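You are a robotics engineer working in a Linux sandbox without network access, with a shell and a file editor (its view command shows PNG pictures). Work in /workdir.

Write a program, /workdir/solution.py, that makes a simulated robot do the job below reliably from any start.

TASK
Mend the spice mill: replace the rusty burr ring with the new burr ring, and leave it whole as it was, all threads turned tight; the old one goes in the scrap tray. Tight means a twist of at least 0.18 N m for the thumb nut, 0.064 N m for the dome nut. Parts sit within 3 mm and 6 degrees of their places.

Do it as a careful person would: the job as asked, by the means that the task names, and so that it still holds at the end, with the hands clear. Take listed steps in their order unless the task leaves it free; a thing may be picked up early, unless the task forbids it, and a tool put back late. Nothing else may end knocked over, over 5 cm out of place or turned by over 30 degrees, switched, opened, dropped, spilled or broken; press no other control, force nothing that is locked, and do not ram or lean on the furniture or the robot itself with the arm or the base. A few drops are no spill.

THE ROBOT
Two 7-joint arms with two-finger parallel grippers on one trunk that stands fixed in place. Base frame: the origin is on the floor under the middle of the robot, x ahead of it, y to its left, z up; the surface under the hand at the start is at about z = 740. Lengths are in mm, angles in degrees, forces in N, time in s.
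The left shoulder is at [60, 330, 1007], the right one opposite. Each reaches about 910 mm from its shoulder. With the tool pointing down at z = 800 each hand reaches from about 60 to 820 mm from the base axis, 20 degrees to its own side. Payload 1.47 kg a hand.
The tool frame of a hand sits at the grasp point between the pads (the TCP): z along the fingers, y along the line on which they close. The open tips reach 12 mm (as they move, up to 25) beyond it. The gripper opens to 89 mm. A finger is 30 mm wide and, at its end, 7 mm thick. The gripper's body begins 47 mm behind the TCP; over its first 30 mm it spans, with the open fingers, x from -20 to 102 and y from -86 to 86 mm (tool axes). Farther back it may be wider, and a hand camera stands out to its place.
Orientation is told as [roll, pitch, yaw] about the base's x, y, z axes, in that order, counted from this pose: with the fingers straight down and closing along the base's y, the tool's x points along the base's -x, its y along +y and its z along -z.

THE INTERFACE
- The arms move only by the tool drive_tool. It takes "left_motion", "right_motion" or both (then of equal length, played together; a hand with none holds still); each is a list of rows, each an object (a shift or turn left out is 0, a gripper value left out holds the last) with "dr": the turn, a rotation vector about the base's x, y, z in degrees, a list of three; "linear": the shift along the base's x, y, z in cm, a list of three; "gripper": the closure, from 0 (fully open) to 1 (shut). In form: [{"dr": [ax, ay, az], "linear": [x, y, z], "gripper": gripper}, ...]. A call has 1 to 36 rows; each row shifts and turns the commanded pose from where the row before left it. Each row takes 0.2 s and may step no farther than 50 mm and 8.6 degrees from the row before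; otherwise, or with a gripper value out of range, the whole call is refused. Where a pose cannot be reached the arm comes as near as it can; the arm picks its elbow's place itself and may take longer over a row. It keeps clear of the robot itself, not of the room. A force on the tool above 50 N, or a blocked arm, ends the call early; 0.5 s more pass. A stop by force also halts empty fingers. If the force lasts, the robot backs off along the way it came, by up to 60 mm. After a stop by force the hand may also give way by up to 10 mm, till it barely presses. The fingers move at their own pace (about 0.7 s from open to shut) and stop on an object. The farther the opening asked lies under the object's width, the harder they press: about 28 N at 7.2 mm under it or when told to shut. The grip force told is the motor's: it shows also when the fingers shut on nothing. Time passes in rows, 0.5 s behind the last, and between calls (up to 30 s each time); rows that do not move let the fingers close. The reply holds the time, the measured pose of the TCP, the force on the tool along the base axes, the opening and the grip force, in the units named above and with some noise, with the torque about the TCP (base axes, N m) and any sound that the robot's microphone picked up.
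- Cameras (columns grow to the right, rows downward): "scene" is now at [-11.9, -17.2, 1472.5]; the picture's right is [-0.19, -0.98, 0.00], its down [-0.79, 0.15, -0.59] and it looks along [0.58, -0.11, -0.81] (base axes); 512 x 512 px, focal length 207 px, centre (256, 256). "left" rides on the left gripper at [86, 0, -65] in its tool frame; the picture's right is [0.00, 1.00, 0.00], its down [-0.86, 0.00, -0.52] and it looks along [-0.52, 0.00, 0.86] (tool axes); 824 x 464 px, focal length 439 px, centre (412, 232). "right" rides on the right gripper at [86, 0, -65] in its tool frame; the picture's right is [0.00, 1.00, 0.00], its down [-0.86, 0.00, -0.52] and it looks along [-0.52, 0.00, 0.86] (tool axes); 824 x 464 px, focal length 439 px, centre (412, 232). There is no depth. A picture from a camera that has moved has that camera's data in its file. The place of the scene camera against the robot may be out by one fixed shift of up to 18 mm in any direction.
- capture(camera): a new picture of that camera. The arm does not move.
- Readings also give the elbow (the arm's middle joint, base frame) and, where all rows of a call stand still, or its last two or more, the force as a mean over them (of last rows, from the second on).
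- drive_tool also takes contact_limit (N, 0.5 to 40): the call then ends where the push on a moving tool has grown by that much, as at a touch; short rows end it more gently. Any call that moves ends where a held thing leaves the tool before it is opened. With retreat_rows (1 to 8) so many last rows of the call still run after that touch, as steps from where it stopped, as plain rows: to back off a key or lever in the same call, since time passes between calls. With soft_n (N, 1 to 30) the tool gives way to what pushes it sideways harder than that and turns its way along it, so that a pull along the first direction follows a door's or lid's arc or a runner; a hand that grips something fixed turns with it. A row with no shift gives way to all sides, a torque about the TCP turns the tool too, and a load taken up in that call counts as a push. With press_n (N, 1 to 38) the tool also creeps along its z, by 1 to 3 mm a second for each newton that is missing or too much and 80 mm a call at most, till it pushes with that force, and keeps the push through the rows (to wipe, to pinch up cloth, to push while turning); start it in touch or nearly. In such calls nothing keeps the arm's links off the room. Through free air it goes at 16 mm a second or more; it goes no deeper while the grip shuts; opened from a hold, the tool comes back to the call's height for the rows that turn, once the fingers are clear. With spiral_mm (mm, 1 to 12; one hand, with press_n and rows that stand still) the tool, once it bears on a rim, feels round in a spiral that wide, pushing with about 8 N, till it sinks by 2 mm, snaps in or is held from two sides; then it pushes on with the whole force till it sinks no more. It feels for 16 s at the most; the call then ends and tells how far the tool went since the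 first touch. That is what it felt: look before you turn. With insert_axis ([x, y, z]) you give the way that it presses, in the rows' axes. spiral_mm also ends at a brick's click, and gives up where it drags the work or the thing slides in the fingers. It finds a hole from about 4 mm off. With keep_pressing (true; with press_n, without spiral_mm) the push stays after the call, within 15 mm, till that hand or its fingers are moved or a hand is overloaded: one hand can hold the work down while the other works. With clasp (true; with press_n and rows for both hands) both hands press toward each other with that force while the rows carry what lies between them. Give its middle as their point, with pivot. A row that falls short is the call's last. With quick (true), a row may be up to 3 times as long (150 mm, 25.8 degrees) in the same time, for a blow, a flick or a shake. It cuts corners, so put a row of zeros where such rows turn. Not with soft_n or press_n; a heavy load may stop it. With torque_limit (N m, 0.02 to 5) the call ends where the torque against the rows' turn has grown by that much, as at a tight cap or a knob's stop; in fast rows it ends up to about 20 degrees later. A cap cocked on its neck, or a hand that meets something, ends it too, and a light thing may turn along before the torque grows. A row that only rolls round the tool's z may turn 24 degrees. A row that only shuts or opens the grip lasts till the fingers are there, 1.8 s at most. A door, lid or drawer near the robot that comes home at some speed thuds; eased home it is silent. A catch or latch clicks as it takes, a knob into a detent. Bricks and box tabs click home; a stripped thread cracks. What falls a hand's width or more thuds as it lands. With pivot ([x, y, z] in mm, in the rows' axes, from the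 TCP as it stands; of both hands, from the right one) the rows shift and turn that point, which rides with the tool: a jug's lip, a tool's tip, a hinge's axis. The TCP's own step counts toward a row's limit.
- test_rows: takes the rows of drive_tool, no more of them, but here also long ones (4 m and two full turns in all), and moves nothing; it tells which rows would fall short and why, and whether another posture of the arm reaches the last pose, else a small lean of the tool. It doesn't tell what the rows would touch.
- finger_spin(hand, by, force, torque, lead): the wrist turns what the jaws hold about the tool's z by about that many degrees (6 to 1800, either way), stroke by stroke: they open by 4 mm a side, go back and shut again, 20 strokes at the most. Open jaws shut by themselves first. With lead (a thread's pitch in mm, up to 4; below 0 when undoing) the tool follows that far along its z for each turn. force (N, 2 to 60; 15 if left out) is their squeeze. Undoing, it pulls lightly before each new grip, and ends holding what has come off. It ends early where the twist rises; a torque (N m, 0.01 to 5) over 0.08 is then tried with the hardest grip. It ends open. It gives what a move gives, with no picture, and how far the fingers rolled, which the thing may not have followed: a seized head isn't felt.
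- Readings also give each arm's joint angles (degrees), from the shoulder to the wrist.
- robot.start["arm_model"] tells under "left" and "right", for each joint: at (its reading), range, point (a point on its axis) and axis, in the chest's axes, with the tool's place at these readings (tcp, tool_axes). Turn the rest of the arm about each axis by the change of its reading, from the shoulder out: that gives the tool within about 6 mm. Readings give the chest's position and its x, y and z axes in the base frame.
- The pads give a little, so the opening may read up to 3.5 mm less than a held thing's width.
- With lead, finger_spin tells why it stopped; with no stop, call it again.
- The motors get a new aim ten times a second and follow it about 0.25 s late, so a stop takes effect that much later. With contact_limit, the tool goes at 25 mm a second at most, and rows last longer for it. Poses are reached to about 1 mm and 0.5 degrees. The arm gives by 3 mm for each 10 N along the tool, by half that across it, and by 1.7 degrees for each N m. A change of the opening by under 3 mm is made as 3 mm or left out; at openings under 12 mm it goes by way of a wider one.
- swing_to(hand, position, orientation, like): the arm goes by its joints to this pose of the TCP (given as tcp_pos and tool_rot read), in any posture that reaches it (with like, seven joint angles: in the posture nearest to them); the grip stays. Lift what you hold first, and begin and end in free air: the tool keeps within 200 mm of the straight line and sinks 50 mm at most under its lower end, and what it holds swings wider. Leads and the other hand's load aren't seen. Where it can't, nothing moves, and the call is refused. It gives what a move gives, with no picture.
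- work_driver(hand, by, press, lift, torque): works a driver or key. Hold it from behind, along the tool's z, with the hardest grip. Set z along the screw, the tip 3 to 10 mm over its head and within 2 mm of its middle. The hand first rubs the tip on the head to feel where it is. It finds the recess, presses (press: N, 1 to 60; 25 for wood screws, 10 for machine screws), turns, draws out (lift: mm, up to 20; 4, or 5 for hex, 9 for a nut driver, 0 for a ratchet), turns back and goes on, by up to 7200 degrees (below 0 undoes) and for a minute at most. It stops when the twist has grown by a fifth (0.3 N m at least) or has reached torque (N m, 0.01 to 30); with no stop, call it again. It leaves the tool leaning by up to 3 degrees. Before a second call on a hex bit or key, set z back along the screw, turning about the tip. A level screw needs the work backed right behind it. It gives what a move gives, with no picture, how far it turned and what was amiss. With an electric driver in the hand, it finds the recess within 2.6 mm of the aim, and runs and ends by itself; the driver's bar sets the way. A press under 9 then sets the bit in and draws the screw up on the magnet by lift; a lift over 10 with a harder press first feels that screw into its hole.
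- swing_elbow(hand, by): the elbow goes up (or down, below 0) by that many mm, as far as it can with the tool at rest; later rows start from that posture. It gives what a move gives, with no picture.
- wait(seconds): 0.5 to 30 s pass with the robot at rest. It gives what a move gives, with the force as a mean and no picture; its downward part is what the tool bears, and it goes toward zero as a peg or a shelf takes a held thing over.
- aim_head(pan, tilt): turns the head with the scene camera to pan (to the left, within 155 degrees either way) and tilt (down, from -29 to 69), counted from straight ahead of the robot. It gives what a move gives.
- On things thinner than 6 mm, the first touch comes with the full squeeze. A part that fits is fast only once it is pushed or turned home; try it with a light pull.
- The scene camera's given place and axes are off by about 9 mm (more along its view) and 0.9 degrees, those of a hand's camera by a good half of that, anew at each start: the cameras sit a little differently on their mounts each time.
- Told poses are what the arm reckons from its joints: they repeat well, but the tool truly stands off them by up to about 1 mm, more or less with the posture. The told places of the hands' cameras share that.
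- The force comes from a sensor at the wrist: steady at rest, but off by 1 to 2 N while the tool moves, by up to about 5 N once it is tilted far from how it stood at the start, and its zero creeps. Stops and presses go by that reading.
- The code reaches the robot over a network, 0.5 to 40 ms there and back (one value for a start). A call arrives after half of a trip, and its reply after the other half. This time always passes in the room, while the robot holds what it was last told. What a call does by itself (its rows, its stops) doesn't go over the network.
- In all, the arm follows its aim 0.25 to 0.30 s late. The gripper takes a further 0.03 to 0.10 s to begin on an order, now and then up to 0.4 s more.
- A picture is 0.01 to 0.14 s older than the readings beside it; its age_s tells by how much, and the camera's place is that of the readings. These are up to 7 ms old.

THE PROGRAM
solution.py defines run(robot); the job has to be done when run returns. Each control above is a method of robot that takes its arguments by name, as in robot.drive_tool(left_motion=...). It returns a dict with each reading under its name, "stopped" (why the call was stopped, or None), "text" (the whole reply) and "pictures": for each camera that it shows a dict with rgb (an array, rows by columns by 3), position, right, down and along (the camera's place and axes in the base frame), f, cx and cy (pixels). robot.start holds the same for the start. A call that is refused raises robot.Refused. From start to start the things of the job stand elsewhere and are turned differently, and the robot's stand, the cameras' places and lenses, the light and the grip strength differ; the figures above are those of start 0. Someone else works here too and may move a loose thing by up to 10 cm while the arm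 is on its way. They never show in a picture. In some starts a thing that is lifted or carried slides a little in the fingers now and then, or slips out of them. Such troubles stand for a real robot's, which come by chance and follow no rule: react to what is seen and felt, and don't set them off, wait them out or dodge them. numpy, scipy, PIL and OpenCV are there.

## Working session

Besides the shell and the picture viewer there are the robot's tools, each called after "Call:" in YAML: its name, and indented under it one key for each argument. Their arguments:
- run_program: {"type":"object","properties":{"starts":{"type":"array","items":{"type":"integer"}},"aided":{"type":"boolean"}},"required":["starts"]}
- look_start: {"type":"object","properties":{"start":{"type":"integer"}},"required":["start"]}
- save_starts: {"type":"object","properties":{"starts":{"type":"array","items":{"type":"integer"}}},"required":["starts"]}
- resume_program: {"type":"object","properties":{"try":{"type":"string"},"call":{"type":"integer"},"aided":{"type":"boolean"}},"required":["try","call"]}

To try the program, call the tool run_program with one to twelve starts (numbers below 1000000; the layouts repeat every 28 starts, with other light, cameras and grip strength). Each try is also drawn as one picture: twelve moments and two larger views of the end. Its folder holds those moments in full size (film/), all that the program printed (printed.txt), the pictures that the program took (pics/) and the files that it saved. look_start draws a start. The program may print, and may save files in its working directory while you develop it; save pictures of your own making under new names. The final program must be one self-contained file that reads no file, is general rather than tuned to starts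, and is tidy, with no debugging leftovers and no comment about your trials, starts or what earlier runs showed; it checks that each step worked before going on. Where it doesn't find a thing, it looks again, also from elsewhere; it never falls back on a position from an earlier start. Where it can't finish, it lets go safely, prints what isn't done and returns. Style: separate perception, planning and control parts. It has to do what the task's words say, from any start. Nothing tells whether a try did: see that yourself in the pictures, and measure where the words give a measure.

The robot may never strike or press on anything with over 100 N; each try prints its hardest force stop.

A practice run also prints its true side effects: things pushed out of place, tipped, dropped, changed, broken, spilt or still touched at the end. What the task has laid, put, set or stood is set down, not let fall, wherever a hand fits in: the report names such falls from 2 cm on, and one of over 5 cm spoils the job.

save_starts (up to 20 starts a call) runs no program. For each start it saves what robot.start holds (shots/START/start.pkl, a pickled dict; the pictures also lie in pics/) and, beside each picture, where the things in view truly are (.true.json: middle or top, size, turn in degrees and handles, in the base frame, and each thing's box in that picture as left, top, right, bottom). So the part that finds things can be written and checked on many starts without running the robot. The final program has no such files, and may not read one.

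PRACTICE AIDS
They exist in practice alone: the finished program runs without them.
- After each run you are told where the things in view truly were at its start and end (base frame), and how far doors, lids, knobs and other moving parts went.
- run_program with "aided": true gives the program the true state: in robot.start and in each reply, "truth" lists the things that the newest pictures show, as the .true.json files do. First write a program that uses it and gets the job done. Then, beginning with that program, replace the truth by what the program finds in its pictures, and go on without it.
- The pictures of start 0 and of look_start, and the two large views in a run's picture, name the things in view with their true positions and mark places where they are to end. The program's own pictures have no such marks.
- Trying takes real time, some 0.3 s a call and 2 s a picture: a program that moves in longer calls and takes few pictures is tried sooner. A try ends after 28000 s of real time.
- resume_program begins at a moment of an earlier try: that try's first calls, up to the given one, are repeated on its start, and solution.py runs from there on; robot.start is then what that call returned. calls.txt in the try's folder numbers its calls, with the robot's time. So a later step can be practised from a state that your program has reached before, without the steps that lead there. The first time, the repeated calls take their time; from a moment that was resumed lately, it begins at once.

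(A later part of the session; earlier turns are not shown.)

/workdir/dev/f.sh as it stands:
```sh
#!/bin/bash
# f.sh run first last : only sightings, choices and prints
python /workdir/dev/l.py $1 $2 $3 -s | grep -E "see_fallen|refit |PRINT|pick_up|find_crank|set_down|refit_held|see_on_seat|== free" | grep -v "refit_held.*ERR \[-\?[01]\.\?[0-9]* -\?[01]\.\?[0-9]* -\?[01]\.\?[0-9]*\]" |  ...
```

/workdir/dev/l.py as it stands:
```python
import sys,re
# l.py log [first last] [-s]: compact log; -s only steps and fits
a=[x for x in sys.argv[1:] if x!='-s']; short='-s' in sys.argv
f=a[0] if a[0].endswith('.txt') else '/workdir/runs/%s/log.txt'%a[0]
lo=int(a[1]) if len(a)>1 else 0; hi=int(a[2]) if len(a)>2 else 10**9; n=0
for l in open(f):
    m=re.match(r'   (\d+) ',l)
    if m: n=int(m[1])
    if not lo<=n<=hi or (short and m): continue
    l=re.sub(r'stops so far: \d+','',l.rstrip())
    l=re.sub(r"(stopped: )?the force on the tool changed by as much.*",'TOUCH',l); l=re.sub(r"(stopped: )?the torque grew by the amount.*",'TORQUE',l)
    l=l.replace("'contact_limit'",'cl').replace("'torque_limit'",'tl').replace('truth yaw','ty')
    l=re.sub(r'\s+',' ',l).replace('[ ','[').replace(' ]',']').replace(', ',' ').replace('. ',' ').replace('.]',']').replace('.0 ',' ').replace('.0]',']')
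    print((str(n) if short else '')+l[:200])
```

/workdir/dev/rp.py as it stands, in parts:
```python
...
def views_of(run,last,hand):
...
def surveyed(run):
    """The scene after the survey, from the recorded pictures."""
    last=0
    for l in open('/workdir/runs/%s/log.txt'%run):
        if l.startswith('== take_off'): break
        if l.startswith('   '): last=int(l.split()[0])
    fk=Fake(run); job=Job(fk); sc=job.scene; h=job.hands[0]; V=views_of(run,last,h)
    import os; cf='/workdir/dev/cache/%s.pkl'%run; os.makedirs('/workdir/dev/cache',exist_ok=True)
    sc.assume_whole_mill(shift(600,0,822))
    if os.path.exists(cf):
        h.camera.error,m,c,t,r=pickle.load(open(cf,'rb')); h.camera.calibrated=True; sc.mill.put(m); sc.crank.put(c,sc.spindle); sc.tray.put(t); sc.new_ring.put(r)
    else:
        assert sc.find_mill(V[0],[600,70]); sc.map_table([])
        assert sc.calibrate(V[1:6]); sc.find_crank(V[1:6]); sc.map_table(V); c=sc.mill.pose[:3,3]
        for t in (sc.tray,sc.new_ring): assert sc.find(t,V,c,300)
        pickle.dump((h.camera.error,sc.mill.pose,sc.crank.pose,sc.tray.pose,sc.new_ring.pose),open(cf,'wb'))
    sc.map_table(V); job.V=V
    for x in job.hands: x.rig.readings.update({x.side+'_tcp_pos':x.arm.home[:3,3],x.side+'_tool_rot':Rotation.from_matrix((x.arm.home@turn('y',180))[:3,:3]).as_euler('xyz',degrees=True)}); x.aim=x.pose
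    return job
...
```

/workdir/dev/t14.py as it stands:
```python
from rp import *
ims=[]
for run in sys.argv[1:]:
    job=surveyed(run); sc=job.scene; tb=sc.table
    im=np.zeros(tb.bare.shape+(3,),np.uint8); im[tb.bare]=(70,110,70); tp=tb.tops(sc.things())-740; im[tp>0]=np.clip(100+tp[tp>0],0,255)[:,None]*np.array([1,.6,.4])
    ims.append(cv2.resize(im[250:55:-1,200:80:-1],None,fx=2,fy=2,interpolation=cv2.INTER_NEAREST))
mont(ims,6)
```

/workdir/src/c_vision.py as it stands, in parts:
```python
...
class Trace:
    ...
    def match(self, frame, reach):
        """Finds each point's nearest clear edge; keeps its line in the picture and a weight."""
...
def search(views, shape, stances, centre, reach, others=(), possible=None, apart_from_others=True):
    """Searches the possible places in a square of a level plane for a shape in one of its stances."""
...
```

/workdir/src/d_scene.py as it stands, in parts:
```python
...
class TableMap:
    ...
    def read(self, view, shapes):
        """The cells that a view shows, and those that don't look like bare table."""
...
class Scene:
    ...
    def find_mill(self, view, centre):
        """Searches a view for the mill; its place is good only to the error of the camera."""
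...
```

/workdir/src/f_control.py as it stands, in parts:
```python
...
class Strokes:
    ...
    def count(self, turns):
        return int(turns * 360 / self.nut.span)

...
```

View /workdir/dev/v.png

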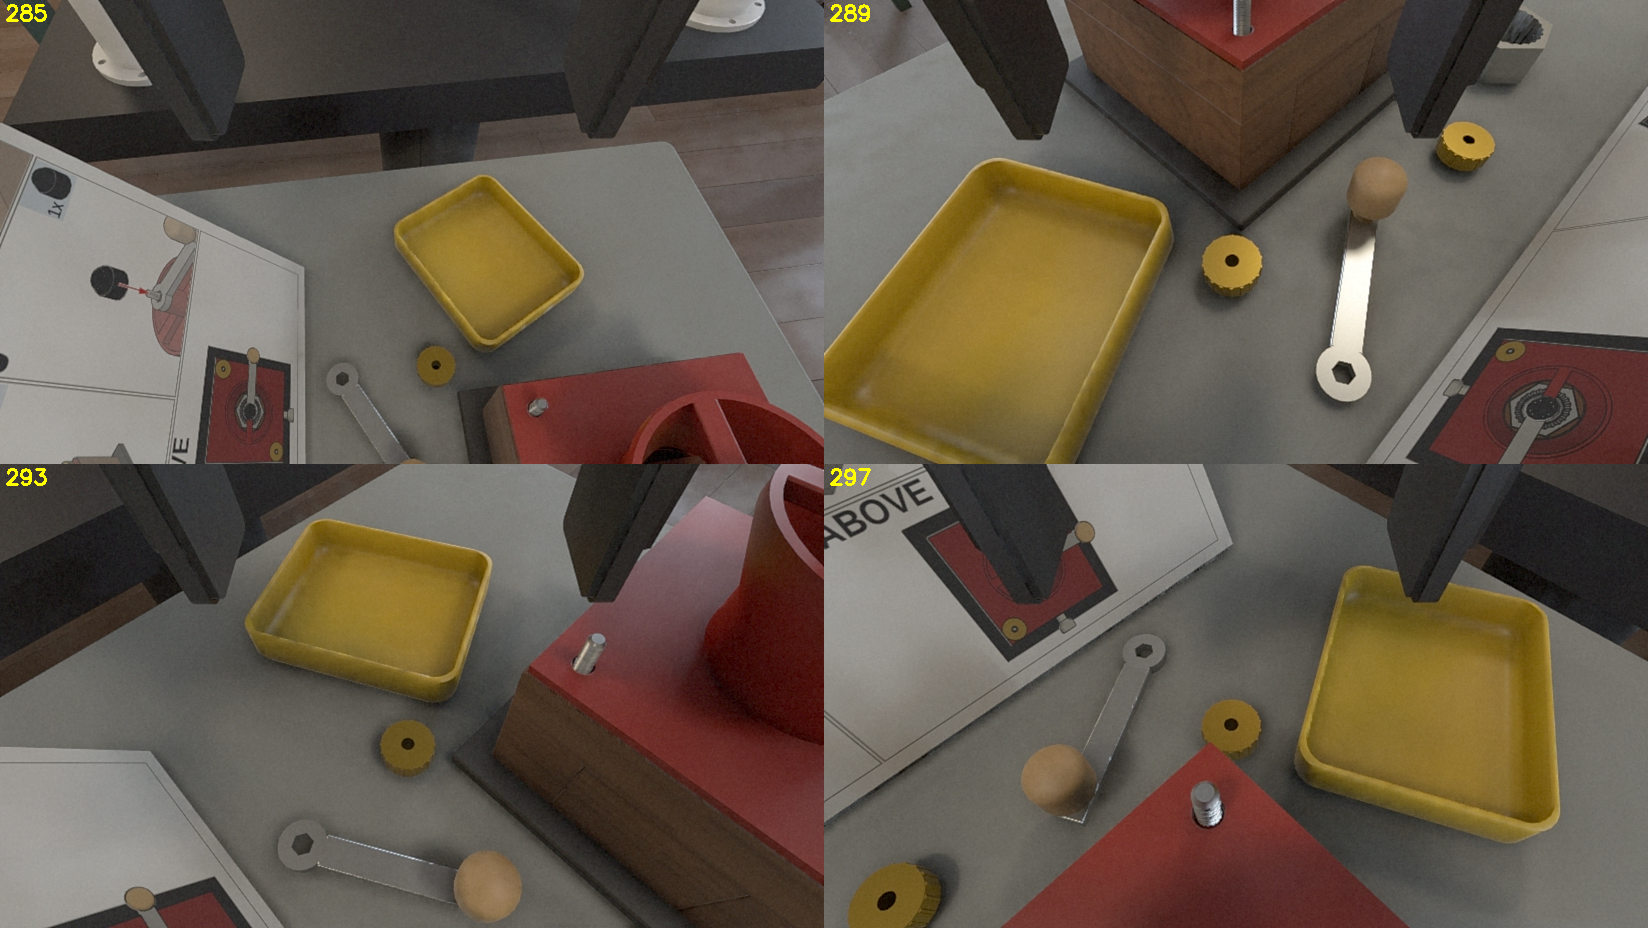

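```bash
cd /workdir && ls runs/022_start233; cat > dev/cases.py <<'E'
# builds dev/cache/cases.pkl: every recorded search for a fallen part, with true states
from rp import *
import re,os
KEY={'crank':'crank handle','dome nut':'dome nut','hopper':'hopper','rusty burr ring':'rusty burr ring','new burr ring':'new burr ring','thumb nut':'thumb nut','scrap tray':'scrap tray'}
def parse(run):
    n=0; out=[]; cur=None; nut_steps=[]; step=None; downs={}; idx=-1; last=None; group=None; fall=None
    for l in open('/workdir/runs/%s/log.txt'%run):
        m=re.match(r'   (\d+) (\w+)',l)
        if m:
            n=int(m[1])
            if m[2]=='capture' and group is not None and l.split()[2]=='left': group.append(n)
            p=re.search(r' p\[(.*?)\]',l)
            if p and cur is None: fall=[float(x) for x in p[1].split(',')]
        if l.startswith('== search_for'):
            name=re.match(r'== search_for \w+ (.*) \.',l)[1]; cur=dict(run=run,name=name,groups=[],downs=dict(downs),start=n,step=step,fall=lastload); out.append(cur)
        elif l.startswith('== look_round') and cur is not None:
            group=[]; cur['groups'].append(('close' if l.strip().endswith('110') else 'far',group))
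        elif l.startswith('=='):
            if not l.startswith('== look_round'): cur=None; group=None
            if l.startswith(('== take_off','== put_on')): step=l[3:].strip()
            if l.startswith('== set_down'):
                p=re.search(r'\[(.*?)\]',l); downs.setdefault(step,[]); downs[step]=downs[step]+[(n,[float(x) for x in p[1].split()])]
        if l.startswith('PRINT'): lastload=fall
        if l.startswith('== survey'): lastload=None
    return out
if __name__=='__main__':
    for run in sorted(os.listdir('/workdir/runs')):
        if run[:3] in sys.argv[1:]:
            for c in parse(run): print(run,c['name'],c['step'],c['start'],[(k[0],g) for k,g in c['groups']],c['fall'])
E
cd dev; python cases.py 020 021 022 | cut -c1-230
```

```text
calls.txt
film
film.png
log.txt
pics
printed.txt
rec.pkl
solution.py
020_start112 thumb nut take_off thumb nut 426 [('f', [431, 434]), ('c', [437, 439, 442])] [503.9, -81.6, 885.9]
020_start114 hopper put_on hopper 516 [('f', [521, 524]), ('c', [528, 531, 534])] [387.2, 265.8, 821.3]
020_start116 thumb nut put_on thumb nut 1376 [('f', [1381, 1384]), ('f', [1387, 1389]), ('c', [1392, 1395, 1398])] [718.8, 99.1, 797.5]
020_start127 new burr ring put_on new burr ring 495 [('f', [500, 503]), ('c', [507, 510, 514])] [714.3, 240.8, 784.1]
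020_start131 crank take_off crank 144 [('f', []), ('c', []), ('c', []), ('c', []), ('c', []), ('f', []), ('f', []), ('f', []), ('f', [])] [569.2, 95.4, 955.3]
020_start131 crank take_off crank 217 [('f', []), ('c', []), ('c', []), ('c', []), ('c', []), ('f', []), ('f', []), ('f', []), ('f', [])] [569.2, 95.4, 955.3]
020_start131 crank take_off crank 281 [('f', []), ('c', []), ('c', []), ('c', []), ('c', []), ('f', []), ('f', []), ('f', []), ('f', [])] [569.2, 95.4, 955.3]
020_start131 crank take_off crank 353 [('f', []), ('c', []), ('c', []), ('c', []), ('c', []), ('f', []), ('f', []), ('f', []), ('f', [])] [569.2, 95.4, 955.3]
020_start131 crank take_off crank 420 [('f', []), ('c', []), ('c', []), ('c', []), ('c', []), ('f', []), ('f', []), ('f', []), ('f', [])] [569.2, 95.4, 955.3]
020_start131 crank take_off crank 490 [('f', []), ('c', []), ('c', []), ('c', []), ('c', []), ('f', []), ('f', []), ('f', []), ('f', [])] [569.2, 95.4, 955.3]
020_start138 dome nut put_on dome nut 3480 [('f', [3485, 3488]), ('c', [3492, 3494, 3498])] [654.6, 69.5, 983.9]
021_start196 thumb nut put_on thumb nut 488 [('f', [494, 496]), ('c', [500, 503, 507])] [546.3, -150.7, 769.3]
021_start201 thumb nut take_off thumb nut 191 [('f', [196, 199]), ('c', [204, 207, 211])] [717.8, 142.9, 918.9]
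021_start201 thumb nut put_on thumb nut 420 [('f', [425, 428]), ('c', [433, 437, 442])] [621.8, 48.3, 791.9]
021_start201 thumb nut put_on thumb nut 561 [('f', [566, 569]), ('c', [574, 580, 586])] [725.5, 145.0, 918.8]
021_start203 crank take_off crank 103 [('f', [109, 111]), ('c', [115, 118, 122])] [503.3, -164.6, 901.1]
021_start205 thumb nut take_off thumb nut 193 [('f', [199, 201]), ('c', [206, 209, 214])] [554.3, -106.7, 873.8]
021_start205 thumb nut take_off thumb nut 222 [('f', [228, 230]), ('c', [234, 237, 240])] [554.8, -105.8, 768.5]
021_start218 thumb nut take_off thumb nut 188 [('f', [193, 195]), ('c', [199, 202, 205])] [433.2, 133.6, 918.6]
021_start218 thumb nut take_off thumb nut 210 [('f', [216, 219]), ('c', [223, 227, 230]), ('f', [235, 237]), ('f', [240, 244]), ('f', [247, 250]), ('f', [253, 257]), ('c', [262, 266, 269])] [459.3, 173.2, 814.2]
021_start218 thumb nut take_off thumb nut 269 [('f', [273, 276]), ('c', [280, 284, 287]), ('f', [292, 295]), ('f', [298, 301]), ('f', [304, 307]), ('f', [311, 313]), ('c', [318, 320, 324])] [459.3, 173.2, 814.2]
021_start218 thumb nut take_off thumb nut 324 [('f', [329, 332]), ('c', [336, 340, 343]), ('f', [348, 351]), ('f', [354, 358]), ('f', [362, 365]), ('f', [368, 371]), ('c', [376, 379, 384])] [459.3, 173.2, 814.2]
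021_start218 thumb nut take_off thumb nut 384 [('f', [388, 391]), ('c', [395, 398, 401])] [459.3, 173.2, 814.2]
021_start218 thumb nut take_off thumb nut 407 [('f', [413, 416]), ('c', [421, 425, 428]), ('f', [433, 436]), ('f', [440, 444]), ('f', [447, 450]), ('f', [454, 456]), ('c', [461, 463, 468])] [461.1, 169.8, 815.2]
022_start226 rusty burr ring take_off rusty burr ring 309 [('f', [314, 317]), ('c', [322, 326, 329]), ('c', []), ('c', [333, 336, 340]), ('c', [345, 347, 350])] [554.1, 177.0, 910.9]
022_start226 new burr ring put_on new burr ring 391 [('f', [396, 398]), ('c', [402, 405, 407])] [566.9, 98.4, 973.9]
022_start226 thumb nut put_on thumb nut 458 [('f', [463, 466]), ('c', [471, 474, 476]), ('c', [481, 485, 489]), ('c', [494, 498, 502]), ('f', [507, 510]), ('f', [513, 516]), ('c', [521, 525, 529]), ('f', [533, 536]), ('f', [540, 5
022_start226 thumb nut put_on thumb nut 543 [('f', [545, 547]), ('c', [552, 554, 557])] [490.4, 51.1, 813.6]
022_start226 thumb nut put_on thumb nut 578 [('f', [584, 586]), ('c', [590, 593, 595])] [490.4, 51.1, 813.6]
022_start226 thumb nut put_on thumb nut 614 [('f', [619, 622]), ('c', [626, 629, 632])] [490.4, 51.1, 813.6]
022_start226 thumb nut put_on thumb nut 637 [('f', [643, 647]), ('c', [651, 655, 659])] [415.4, 59.2, 826.5]
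022_start226 thumb nut put_on thumb nut 679 [('f', [686, 690]), ('c', [695, 698, 701])] [415.4, 59.2, 826.5]
022_start226 thumb nut put_on thumb nut 804 [('f', [809, 813]), ('c', [817, 820, 823])] [682.6, 89.8, 855.2]
022_start228 new burr ring put_on new burr ring 403 [('f', [407, 410]), ('c', [413, 416, 419])] [615.5, 18.7, 885.8]
022_start228 dome nut put_on dome nut 738 [('f', [745, 748]), ('c', [752, 754, 757])] [692.0, -143.6, 957.9]
022_start230 dome nut take_off dome nut 86 [('f', [92, 96]), ('c', [100, 105, 108])] [730.8, 91.8, 957.3]
022_start230 dome nut take_off dome nut 127 [('f', [132, 135]), ('c', [139, 143, 146])] [730.8, 91.8, 957.3]
022_start230 dome nut take_off dome nut 152 [('f', [157, 160]), ('c', [164, 168, 171])] [500.9, 147.5, 812.6]
022_start230 dome nut take_off dome nut 190 [('f', [195, 198]), ('c', [203, 206, 209])] [500.9, 147.5, 812.6]
022_start230 dome nut take_off dome nut 230 [('f', [235, 238]), ('c', [242, 246, 250])] [500.9, 147.5, 812.6]
022_start230 crank take_off crank 279 [('f', [284, 287]), ('c', []), ('c', [291, 296, 300]), ('c', [304, 308, 311])] [573.6, 20.4, 934.5]
022_start230 crank take_off crank 317 [('f', [323, 326]), ('c', [331, 335, 338]), ('c', [342, 347, 350])] [642.2, 217.4, 814.3]
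022_start230 crank take_off crank 357 [('f', [362, 364]), ('c', []), ('c', []), ('c', []), ('c', []), ('f', [367, 370]), ('f', []), ('f', [374]), ('f', [])] [821.6, 215.6, 820.6]
022_start230 crank take_off crank 374 [('f', [377, 379]), ('c', []), ('c', []), ('c', []), ('c', []), ('f', [382, 385]), ('f', []), ('f', [389, 392]), ('f', [395, 398])] [821.6, 215.6, 820.6]
022_start230 crank take_off crank 398 [('f', [400, 403]), ('c', []), ('c', []), ('c', []), ('c', []), ('f', [407, 410]), ('f', []), ('f', [414, 418]), ('f', [421, 424])] [821.6, 215.6, 820.6]
022_start230 crank take_off crank 424 [('f', [428, 431]), ('c', []), ('c', []), ('c', [435, 438, 442]), ('c', [445, 449, 453]), ('f', [457, 461]), ('f', []), ('f', [465, 469]), ('f', [473, 476])] [821.6, 215.6, 820.6]
022_start232 thumb nut take_off thumb nut 195 [('f', [201, 204]), ('c', [208, 211, 214])] [687.2, 57.2, 942.5]
022_start232 thumb nut take_off thumb nut 235 [('f', [241, 245]), ('c', [250, 253, 256])] [687.2, 57.2, 942.5]
022_start232 thumb nut take_off thumb nut 277 [('f', [283, 286]), ('c', [291, 294, 296])] [687.2, 57.2, 942.5]
022_start232 thumb nut take_off thumb nut 313 [('f', [319, 323]), ('c', [328, 330, 332])] [687.2, 57.2, 942.5]
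022_start232 thumb nut take_off thumb nut 351 [('f', [356, 359]), ('c', [363, 366, 368])] [687.2, 57.2, 942.5]
022_start232 thumb nut put_on thumb nut 571 [('f', [576, 578]), ('c', [582, 585, 588])] [640.9, 24.9, 791.8]
022_start233 thumb nut take_off thumb nut 276 [('f', [281, 285]), ('c', [289, 293, 297])] [442.8, -87.4, 918.2]
022_start238 rusty burr ring take_off rusty burr ring 321 [('f', [327, 329]), ('c', [334, 340, 347]), ('c', [354, 357, 361]), ('c', [365, 367, 370]), ('c', [375, 379, 384]), ('f', [389, 391]), ('f', [395, 398]), ('f', [401, 404]),
022_start238 rusty burr ring take_off rusty burr ring 411 [('f', [414, 418]), ('c', [423, 427, 431]), ('c', [435, 438, 441]), ('c', [446, 448, 451]), ('c', [456, 460, 465]), ('f', [469, 472]), ('f', [476, 479]), ('f', [482, 485]),
022_start238 rusty burr ring take_off rusty burr ring 492 [('f', [495, 498]), ('c', [503, 507, 511]), ('c', [516, 519, 523]), ('c', [527, 530, 533]), ('c', [536, 539, 542]), ('f', [546, 549]), ('f', [552, 555]), ('f', [558, 561]),
022_start238 rusty burr ring take_off rusty burr ring 568 [('f', [571, 574]), ('c', [580, 584, 588]), ('c', [592, 595, 598]), ('c', [602, 606, 610]), ('f', [616, 619]), ('c', [624, 627, 631]), ('f', [635, 638]), ('f', [641, 644]),
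022_start238 rusty burr ring take_off rusty burr ring 650 [('f', [653, 656]), ('c', [660, 664, 668]), ('c', [673, 676, 679]), ('c', [684, 687, 691]), ('c', [695, 698, 701]), ('f', [705, 708]), ('f', [711, 714]), ('f', [718, 720]),
022_start238 rusty burr ring take_off rusty burr ring 726 [('f', [729, 733]), ('c', [736, 740, 744]), ('c', [747, 751, 754]), ('c', [758, 761, 764]), ('c', [768, 771, 775]), ('f', [779, 782]), ('f', [786, 789]), ('f', [792, 795]),
022_start239 crank take_off crank 113 [('f', [118, 120]), ('c', [])] [402.2, 34.3, 872.0]
022_start239 crank take_off crank 127 [('f', [133, 135]), ('c', [139, 141, 144]), ('f', [148, 152]), ('f', [155, 158]), ('f', [161, 164]), ('f', [168, 171])] [276.6, -100.3, 828.2]
022_start239 crank take_off crank 171 [('f', [174, 177]), ('c', [181, 184, 187]), ('f', [192, 196]), ('c', [201, 203, 206]), ('f', [210, 213]), ('f', [215, 217]), ('c', [221, 224, 226]), ('f', [230, 233])] [276.6, -100.3, 828.2]
022_start239 crank take_off crank 233 [('f', [237, 239]), ('c', [243, 245, 248])] [276.6, -100.3, 828.2]
022_start239 crank take_off crank 266 [('f', [271, 273]), ('c', [277, 279, 282])] [276.6, -100.3, 828.2]
022_start239 crank take_off crank 299 [('f', [305, 307]), ('c', [311, 314, 317])] [425.9, 19.6, 819.6]
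022_start239 new burr ring put_on new burr ring 572 [('f', [577, 580]), ('c', [584, 586, 589])] [505.7, 175.9, 921.1]
022_start242 hopper take_off hopper 295 [('f', [300, 302]), ('c', [306, 308, 311])] [455.8, 208.0, 880.6]
022_start242 thumb nut put_on thumb nut 507 [('f', [512, 515]), ('c', [519, 522, 525])] [687.5, -0.6, 873.6]
022_start242 thumb nut put_on thumb nut 544 [('f', [548, 550]), ('c', [555, 558, 562])] [687.5, -0.6, 873.6]
022_start242 thumb nut put_on thumb nut 566 [('f', [571, 574]), ('c', [579, 581, 584])] [519.3, -42.1, 818.4]
022_start242 thumb nut put_on thumb nut 602 [('f', [608, 611]), ('c', [615, 618, 621])] [519.3, -42.1, 818.4]
022_start242 thumb nut put_on thumb nut 625 [('f', [632, 635]), ('c', [639, 642, 645])] [523.8, 41.1, 820.1]
022_start242 thumb nut put_on thumb nut 663 [('f', [670, 672]), ('c', [676, 679, 682])] [523.8, 41.1, 820.1]
022_start242 thumb nut put_on thumb nut 700 [('f', [708, 710]), ('c', [714, 717, 720])] [523.8, 41.1, 820.1]
022_start243 crank take_off crank 131 [('f', [137, 139]), ('c', [143, 146, 149]), ('c', [152, 156, 160]), ('f', [165, 167]), ('f', [170, 173]), ('c', []), ('c', [178, 181, 184]), ('f', [189, 191]), ('f', [194, 196])] [617.1, -13.5
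022_start243 crank take_off crank 196 [('f', [199, 202]), ('c', [206, 210, 215]), ('c', [218, 221, 224]), ('c', [230, 232, 235]), ('c', [239, 242, 245]), ('f', [249, 252]), ('f', [256, 258]), ('f', [262, 265]), ('f', [268, 271])] 
022_start243 crank take_off crank 271 [('f', [274, 277]), ('c', [281, 285, 288]), ('c', [292, 294, 297]), ('f', [301, 305]), ('c', [309, 313, 316]), ('f', [320, 323]), ('c', [328, 330, 334]), ('f', [339, 341]), ('f', [344, 347])] 
022_start243 crank take_off crank 347 [('f', [350, 354]), ('c', [358, 362, 367]), ('c', [371, 375, 378]), ('c', [381, 384, 387]), ('c', [390, 392, 394]), ('f', [398, 401]), ('f', [405, 407]), ('f', [411, 414]), ('f', [417, 420])] 
022_start243 crank take_off crank 420 [('f', [424, 427]), ('c', [431, 435, 439]), ('c', [443, 447, 450]), ('c', [454, 457, 460]), ('c', [464, 468, 471]), ('f', [476, 479]), ('f', [481, 484]), ('f', [486, 489]), ('f', [492, 495])] 
022_start243 crank take_off crank 495 [('f', [498, 501]), ('c', [506, 511, 515]), ('c', [520, 522, 526]), ('c', [531, 535, 540]), ('c', [545, 547, 549]), ('f', [554, 558]), ('f', [561, 563]), ('f', [566, 569]), ('f', [572, 575])] 
022_start244 crank take_off crank 107 [('f', [112, 115]), ('c', []), ('c', []), ('c', [119, 122, 125]), ('c', [129, 131, 134])] [444.2, -108.1, 861.0]
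022_start244 crank take_off crank 152 [('f', [157, 160]), ('c', [164, 167, 169])] [444.2, -108.1, 861.0]
022_start244 crank take_off crank 188 [('f', [195, 197]), ('c', [201, 204, 207])] [731.1, -10.8, 826.8]
022_start244 crank take_off crank 218 [('f', [223, 227]), ('c', [232, 235, 238])] [429.8, -108.2, 810.4]
022_start244 crank take_off crank 243 [('f', [248, 251]), ('c', [255, 258, 261])] [379.1, -88.2, 819.1]
022_start244 crank take_off crank 268 [('f', [273, 276]), ('c', [280, 283, 286])] [434.9, -61.3, 790.2]
```

```bash
cd /workdir && for r in "232 190 400" "242 500 730" "226 450 830" "230 80 260"; do set -- $r; echo "#### $1"; W=150 dev/f.sh 022_start$1 $2 $3 | grep -v "refit .*True" | sed 's/thumb nut/tn/; s/ [0-9.]*s$//'; done
```

```text
#### 232
194PRINT TEST DROP tn [687.8 56.7 920]
195PRINT  take off the tn: the thumb nut slipped out of the fingers.
204 * SF([666.2 36.2 751.6] yaw 4.3 tilt 177.9 sup 0.68/244) ty -180 tilt 0
214 * SF([666 36 753] yaw 2.2 tilt 180 sup 0.57/588) ty -180 tilt 0
214== pick_up tn choice(13.4 left [1.7 -1 -17.2] yaw -30 tilt 30)
230== set_down left [411.6 31.3 764.2] yaw 60 tilt 62
245 * SF([376.8 -7.8 753] yaw 0.4 tilt 180 sup 0.63/253) ty -49 tilt 180
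256 * SF([376.4 -8.1 753] yaw -3.7 tilt 180 sup 0.56/585) ty -49 tilt 180
256== pick_up tn choice(13.1 left [-2 0 -17.2] yaw -180 tilt 30)
272== set_down left [411.4 30.7 764.2] yaw 60 tilt 62
286 * SF([393.6 -12.4 753] yaw 1.3 tilt 180 sup 0.60/256) ty -141 tilt 180
296 * SF([393.1 -12.4 753] yaw -2.8 tilt 180 sup 0.56/584) ty -141 tilt 180
296== pick_up tn choice(13 left [-1.7 1 -17.2] yaw -210 tilt 30)
308== set_down left [411.6 31.7 764.2] yaw 60 tilt 62
323 * SF([403.5 17.2 752.2] yaw -120.7 tilt 90 sup 0.67/170) ty 149 tilt 90
332 * SF([402.9 17.4 751.5] yaw -122.3 tilt 91.9 sup 0.68/408) ty 149 tilt 90
332== pick_up tn choice(5.7 left [-18.5 -0.5 10.4] yaw -178 tilt 62)
346 * refit_held tn ->  ty -143 tilt 5
346== set_down left [416.8 25.8 768.3] yaw 60 tilt 56
359 * SF([409.3 10.7 739] yaw 0.4 tilt 0 sup 0.71/177) ty -142 tilt 0
368 * SF([408.8 10.5 739] yaw -0.2 tilt 0 sup 0.68/408) ty -142 tilt 0
368== pick_up tn choice(0.4 left [0 8 30] yaw -90 tilt 0)
381== set_down left [687.3 42.5 769.6] yaw -270 tilt 0
386== free tn
#### 242
506PRINT TEST DROP tn [687.8 -1 850.8]
507PRINT  put on the tn: the thumb nut slipped out of the fingers.
515 * SF([663.1 -15.7 753.7] yaw 1 tilt 180 sup 0.52/239) ty -66 tilt 0
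525 * SF([663.7 -15.8 753.7] yaw -0.5 tilt 180 sup 0.51/544) ty -66 tilt 0
525== pick_up tn choice(18.8 left [-2.7 -4.7 -16.7] yaw -120 tilt 20)
539== set_down left [481.4 173.5 768.7] yaw -240 tilt 28
550 * SF([534.6 -19.4 750.3] yaw -179.1 tilt 87.6 sup 0.66/63) ty -67 tilt 180
562 * SF([517.2 -51.6 754.3] yaw 89.6 tilt 83.3 sup 0.50/268) ty 87 tilt 0
562== pick_up tn choice(11.6 left [-18 -4.3 11.2] yaw -263 tilt 84)
566 * refit tn -> False ty 87 tilt 0
566PRINT  put on the tn: the thumb nut was not where it had been seen.
574 * SF([467.3 203.1 753.7] yaw 1.2 tilt 180 sup 0.57/203) ty 87 tilt 0
584 * SF([467.1 203.5 753.7] yaw 1.1 tilt 180 sup 0.51/542) ty -67 tilt 180
584== pick_up tn choice(11 left [-1 -1.7 -17.2] yaw -120 tilt 30)
597== set_down left [470.2 183.6 764.9] yaw -90 tilt 62
611 * SF([534.9 22.9 752.9] yaw -173.1 tilt 90 sup 0.52/64) ty 69 tilt 180
621 * SF([532.3 44.4 755.8] yaw -142.5 tilt 83.4 sup 0.45/298) ty 87 tilt 0
621== pick_up tn choice(11.8 left [-18.4 -0.7 11.1] yaw 86 tilt 84)
625 * refit tn -> False ty 87 tilt 0
625PRINT  put on the tn: the thumb nut was not where it had been seen.
635 * SF([468.5 228.5 753.7] yaw 1 tilt 180 sup 0.54/209) ty 87 tilt 0
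645 * SF([468 228.9 753.7] yaw -3.2 tilt 180 sup 0.53/545) ty 69 tilt 180
645== pick_up tn choice(11 left [-1 -1.7 -17.2] yaw -120 tilt 30)
658== set_down left [470.5 182.3 764.9] yaw -90 tilt 62
672 * SF([480.9 200.5 751] yaw -268.7 tilt 87.5 sup 0.62/169) ty -180 tilt 90
682 * SF([481 199.5 751.8] yaw -269.8 tilt 91.3 sup 0.61/395) ty -180 tilt 90
682== pick_up tn choice(2.3 left [-18.5 -1.2 10.6] yaw -176 tilt 61)
695 * refit_held tn ->  ty -158 tilt 2
695== set_down left [470.4 180.6 767.4] yaw -90 tilt 59
710 * SF([470.4 201 737.5] yaw -7.3 tilt 4.9 sup 0.62/171) ty -159 tilt 0
720 * SF([471.2 201.2 739.7] yaw -1.6 tilt 0 sup 0.62/381) ty -159 tilt 0
720== pick_up tn choice(0.2 left [0 0 29] yaw -210 tilt 0)
#### 226
454 * see_on_seat hopper -> seen([555.3 171 822.1] yaw 0.1 tilt 0.3 sup 0.81/363) ty 180 tilt 0
454== pick_up tn choice(0 left [0 0 29] yaw 90 tilt 0)
458 * refit tn -> False ty -112 tilt 180
458PRINT  put on the tn: the thumb nut was not where it had been seen.
543PRINT  put on the tn: the thumb nut was not found.
547 * SF([448.1 19.8 754.1] yaw -1.7 tilt 180 sup 0.67/244) ty -112 tilt 180
557 * SF([447.7 20.4 754.1] yaw -0.4 tilt 180 sup 0.63/555) ty -112 tilt 180
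557== pick_up tn choice(11.9 left [-0 2 -17.2] yaw -270 tilt 30)
570== set_down left [438.4 13.4 765.3] yaw -150 tilt 62
586 * SF([486.4 34 754.1] yaw -1.5 tilt 180 sup 0.67/248) ty 161 tilt 180
595 * SF([486.3 33.9 754.1] yaw -0.4 tilt 180 sup 0.60/561) ty 161 tilt 180
595== pick_up tn choice(12.2 left [2 0 -17.2] yaw -0 tilt 30)
609== set_down left [444.6 18.8 765.3] yaw -0 tilt 62
622 * SF([436.5 72.5 753.3] yaw -179.9 tilt 90 sup 0.55/101) ty 88 tilt 90
632 * SF([415.6 50.4 754.7] yaw 89 tilt 84 sup 0.47/287) ty 88 tilt 90
632== pick_up tn choice(13.6 left [-26.8 -0.2 11.8] yaw -88 tilt 85)
637 * refit tn -> False ty 88 tilt 90
637PRINT  put on the tn: the thumb nut was not where it had been seen.
647 * SF([384.2 51 753.3] yaw -269.7 tilt 90 sup 0.53/111) ty 88 tilt 90
659 * SF([427.3 17.2 751.9] yaw -181.9 tilt 90.3 sup 0.68/414) ty 88 tilt 90
659== pick_up tn choice(3 left [-22.8 -0.9 13.4] yaw -178 tilt 60)
674== set_down left [438.9 15.2 765.3] yaw -150 tilt 62
690 * SF([459.3 27.3 740.1] yaw 3 tilt 0 sup 0.72/175) ty -129 tilt 0
701 * SF([459.3 27.2 740.1] yaw 1 tilt 0 sup 0.77/387) ty -129 tilt 0
701== pick_up tn choice(0.6 left [0 0 29] yaw -210 tilt 0)
791PRINT The tn is tight at 0.30 N m after 6.1 turns.
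793 * see_on_seat tn -> seen([502.5 118.9 826.5] yaw -0.1 tilt 1 sup 0.79/161) ty 136 tilt 0
793== pick_up tn choice(0 left [0 0 29] yaw -150 tilt 0)
803PRINT TEST DROP tn [682.9 90.2 834.2]
804PRINT  put on the tn: the thumb nut slipped out of the fingers.
813 * SF([684.9 88.3 740.1] yaw 0.8 tilt 0 sup 0.72/173) ty 29 tilt 0
823 * SF([684.8 88.5 740.1] yaw -1.8 tilt 0 sup 0.76/396) ty 29 tilt 0
823== pick_up tn choice(0 left [0 0 29] yaw -240 tilt 0)
#### 230
80PRINT TEST DROP dome nut [732.6 91.4 940.6]
81PRINT  take off the dome nut: the dome nut slipped out of the fingers.
96 * SF([672.7 120.8 751.2] yaw -39.1 tilt 90.7 sup 0.78/93) ty -136 tilt 87
108 * SF([672.7 121.1 750.8] yaw -39.7 tilt 90 sup 0.70/189) ty -136 tilt 87
108== pick_up dome nut choice(12.6 left [-18.8 1.1 7] yaw -6 tilt 90)
122== set_down left [519.7 150.2 764.3] yaw 30 tilt 62
135 * SF([501.6 142.4 744.4] yaw 84 tilt 38.9 sup 0.64/98) ty 16 tilt 127
146 * SF([500.2 144.8 743.6] yaw 0.4 tilt 20.8 sup 0.56/225) ty 16 tilt 127
146== pick_up dome nut choice(0.6 left [-2 -5.7 22.9] yaw 61 tilt 21)
152 * refit dome nut -> False ty 16 tilt 127
152PRINT  take off the dome nut: the dome nut was not where it had been seen.
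160 * SF([499.4 148.2 745] yaw 79.3 tilt 26.1 sup 0.67/97) ty 16 tilt 127
171 * SF([500.8 144 744.6] yaw -15.8 tilt 26.3 sup 0.61/224) ty 16 tilt 127
171== pick_up dome nut choice(0.3 left [0.7 -7.4 24.6] yaw -269 tilt 7)
185 * refit_held dome nut ->  ty -26 tilt 107
185== set_down left [526 -119 765.6] yaw 30 tilt 8
198 * SF([531.7 -127.9 750.4] yaw 74.8 tilt 86.9 sup 0.73/110) ty -18 tilt 87
209 * SF([531.4 -127.4 750.3] yaw 72 tilt 87 sup 0.67/270) ty -18 tilt 87
209== pick_up dome nut choice(6.1 left [-18.5 0.1 6.9] yaw -180 tilt 73)
224 * refit_held dome nut ->  ty 136 tilt 45
224== set_down left [514.3 139.9 767.4] yaw 30 tilt 62
238 * SF([508.7 135.8 739.1] yaw -3.3 tilt 0 sup 0.75/95) ty 142 tilt 0
250 * SF([508.7 135.8 739.6] yaw 5.5 tilt 0.8 sup 0.85/226) ty 142 tilt 0
250== pick_up dome nut choice(0.2 left [0 1.6 29.4] yaw 90 tilt 25)
```

```bash
cd /workdir/dev && sed -i 's/im\[250:55:-1,200:80:-1\]/im[260:55:-1,210:70:-1]/' t14.py && python t14.py 022_start226 022_start228 022_start230 022_start232 022_start233 022_start238 022_start239 022_start242 022_start243 022_start244 021_start218 021_start203
```

```text
Traceback (most recent call last):
  File "/workdir/dev/t14.py", line 4, in <module>
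    job=surveyed(run); sc=job.scene; tb=sc.table
  File "/workdir/dev/rp.py", line 43, in surveyed
    assert sc.find_mill(V[0],[600,70]); sc.map_table([])
           ~~~~~~~~~~~~^^^^^^^^^^^^^^^
AssertionError
```

View /workdir/dev/v.png

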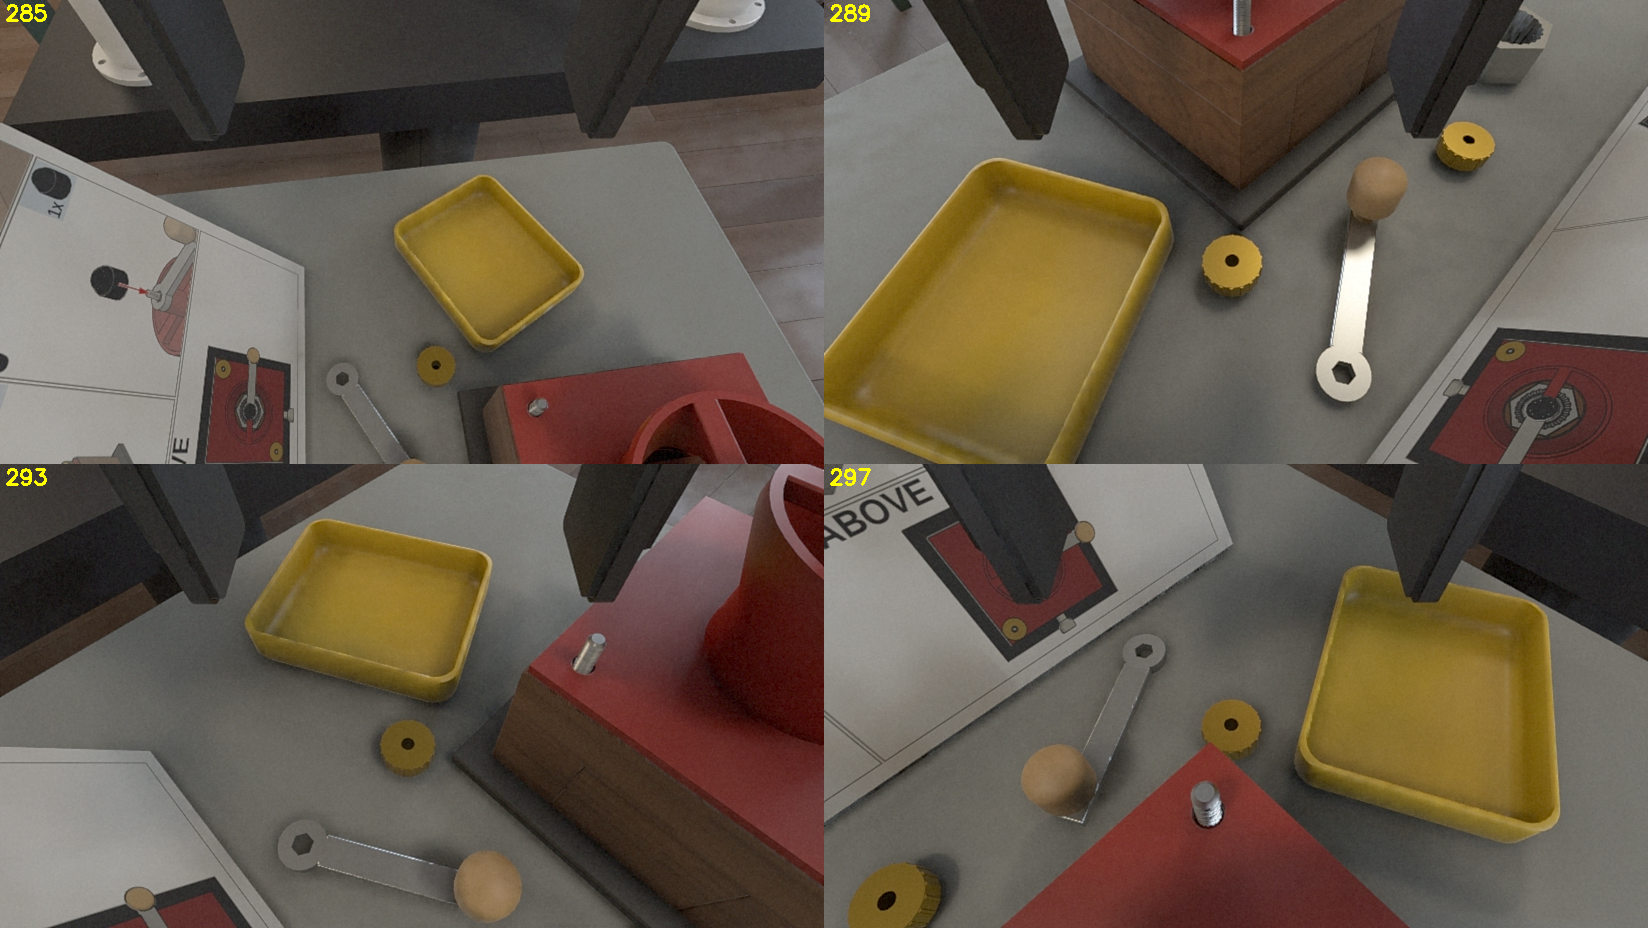

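```bash
cd /workdir/dev && python - <<'E'
s=open('rp.py').read()
s=s.replace("""V=views_of(run,last,h)
""","""V=views_of(run,last,h)
    L=open('/workdir/runs/%s/log.txt'%run).read().split('== take_off')[0]
    k=L[:L.rindex('== calibrate')].count('capture left')-1; V=V[k:]
""")
s=s.replace("assert sc.find_mill(V[0],[600,70]);","assert sc.find_mill(V[0],[600,V[0].tool[1,3]]);")
open('rp.py','w').write(s)
E
python t14.py 022_start226 022_start228 022_start230 022_start232 022_start233 022_start238 022_start239 022_start242 022_start243 022_start244 021_start218 021_start203 && echo ok; grep -c "capture" /dev/null; for r in ../runs/02[012]*; do python - $r <<'E'
import sys
L=open(sys.argv[1]+'/log.txt').read().split('== take_off')[0]
k=L[:L.rindex('== calibrate')].count('capture left')
if k>1: print(sys.argv[1],k)
E
done
```

```text
ok
0
../runs/022_start239 2
```

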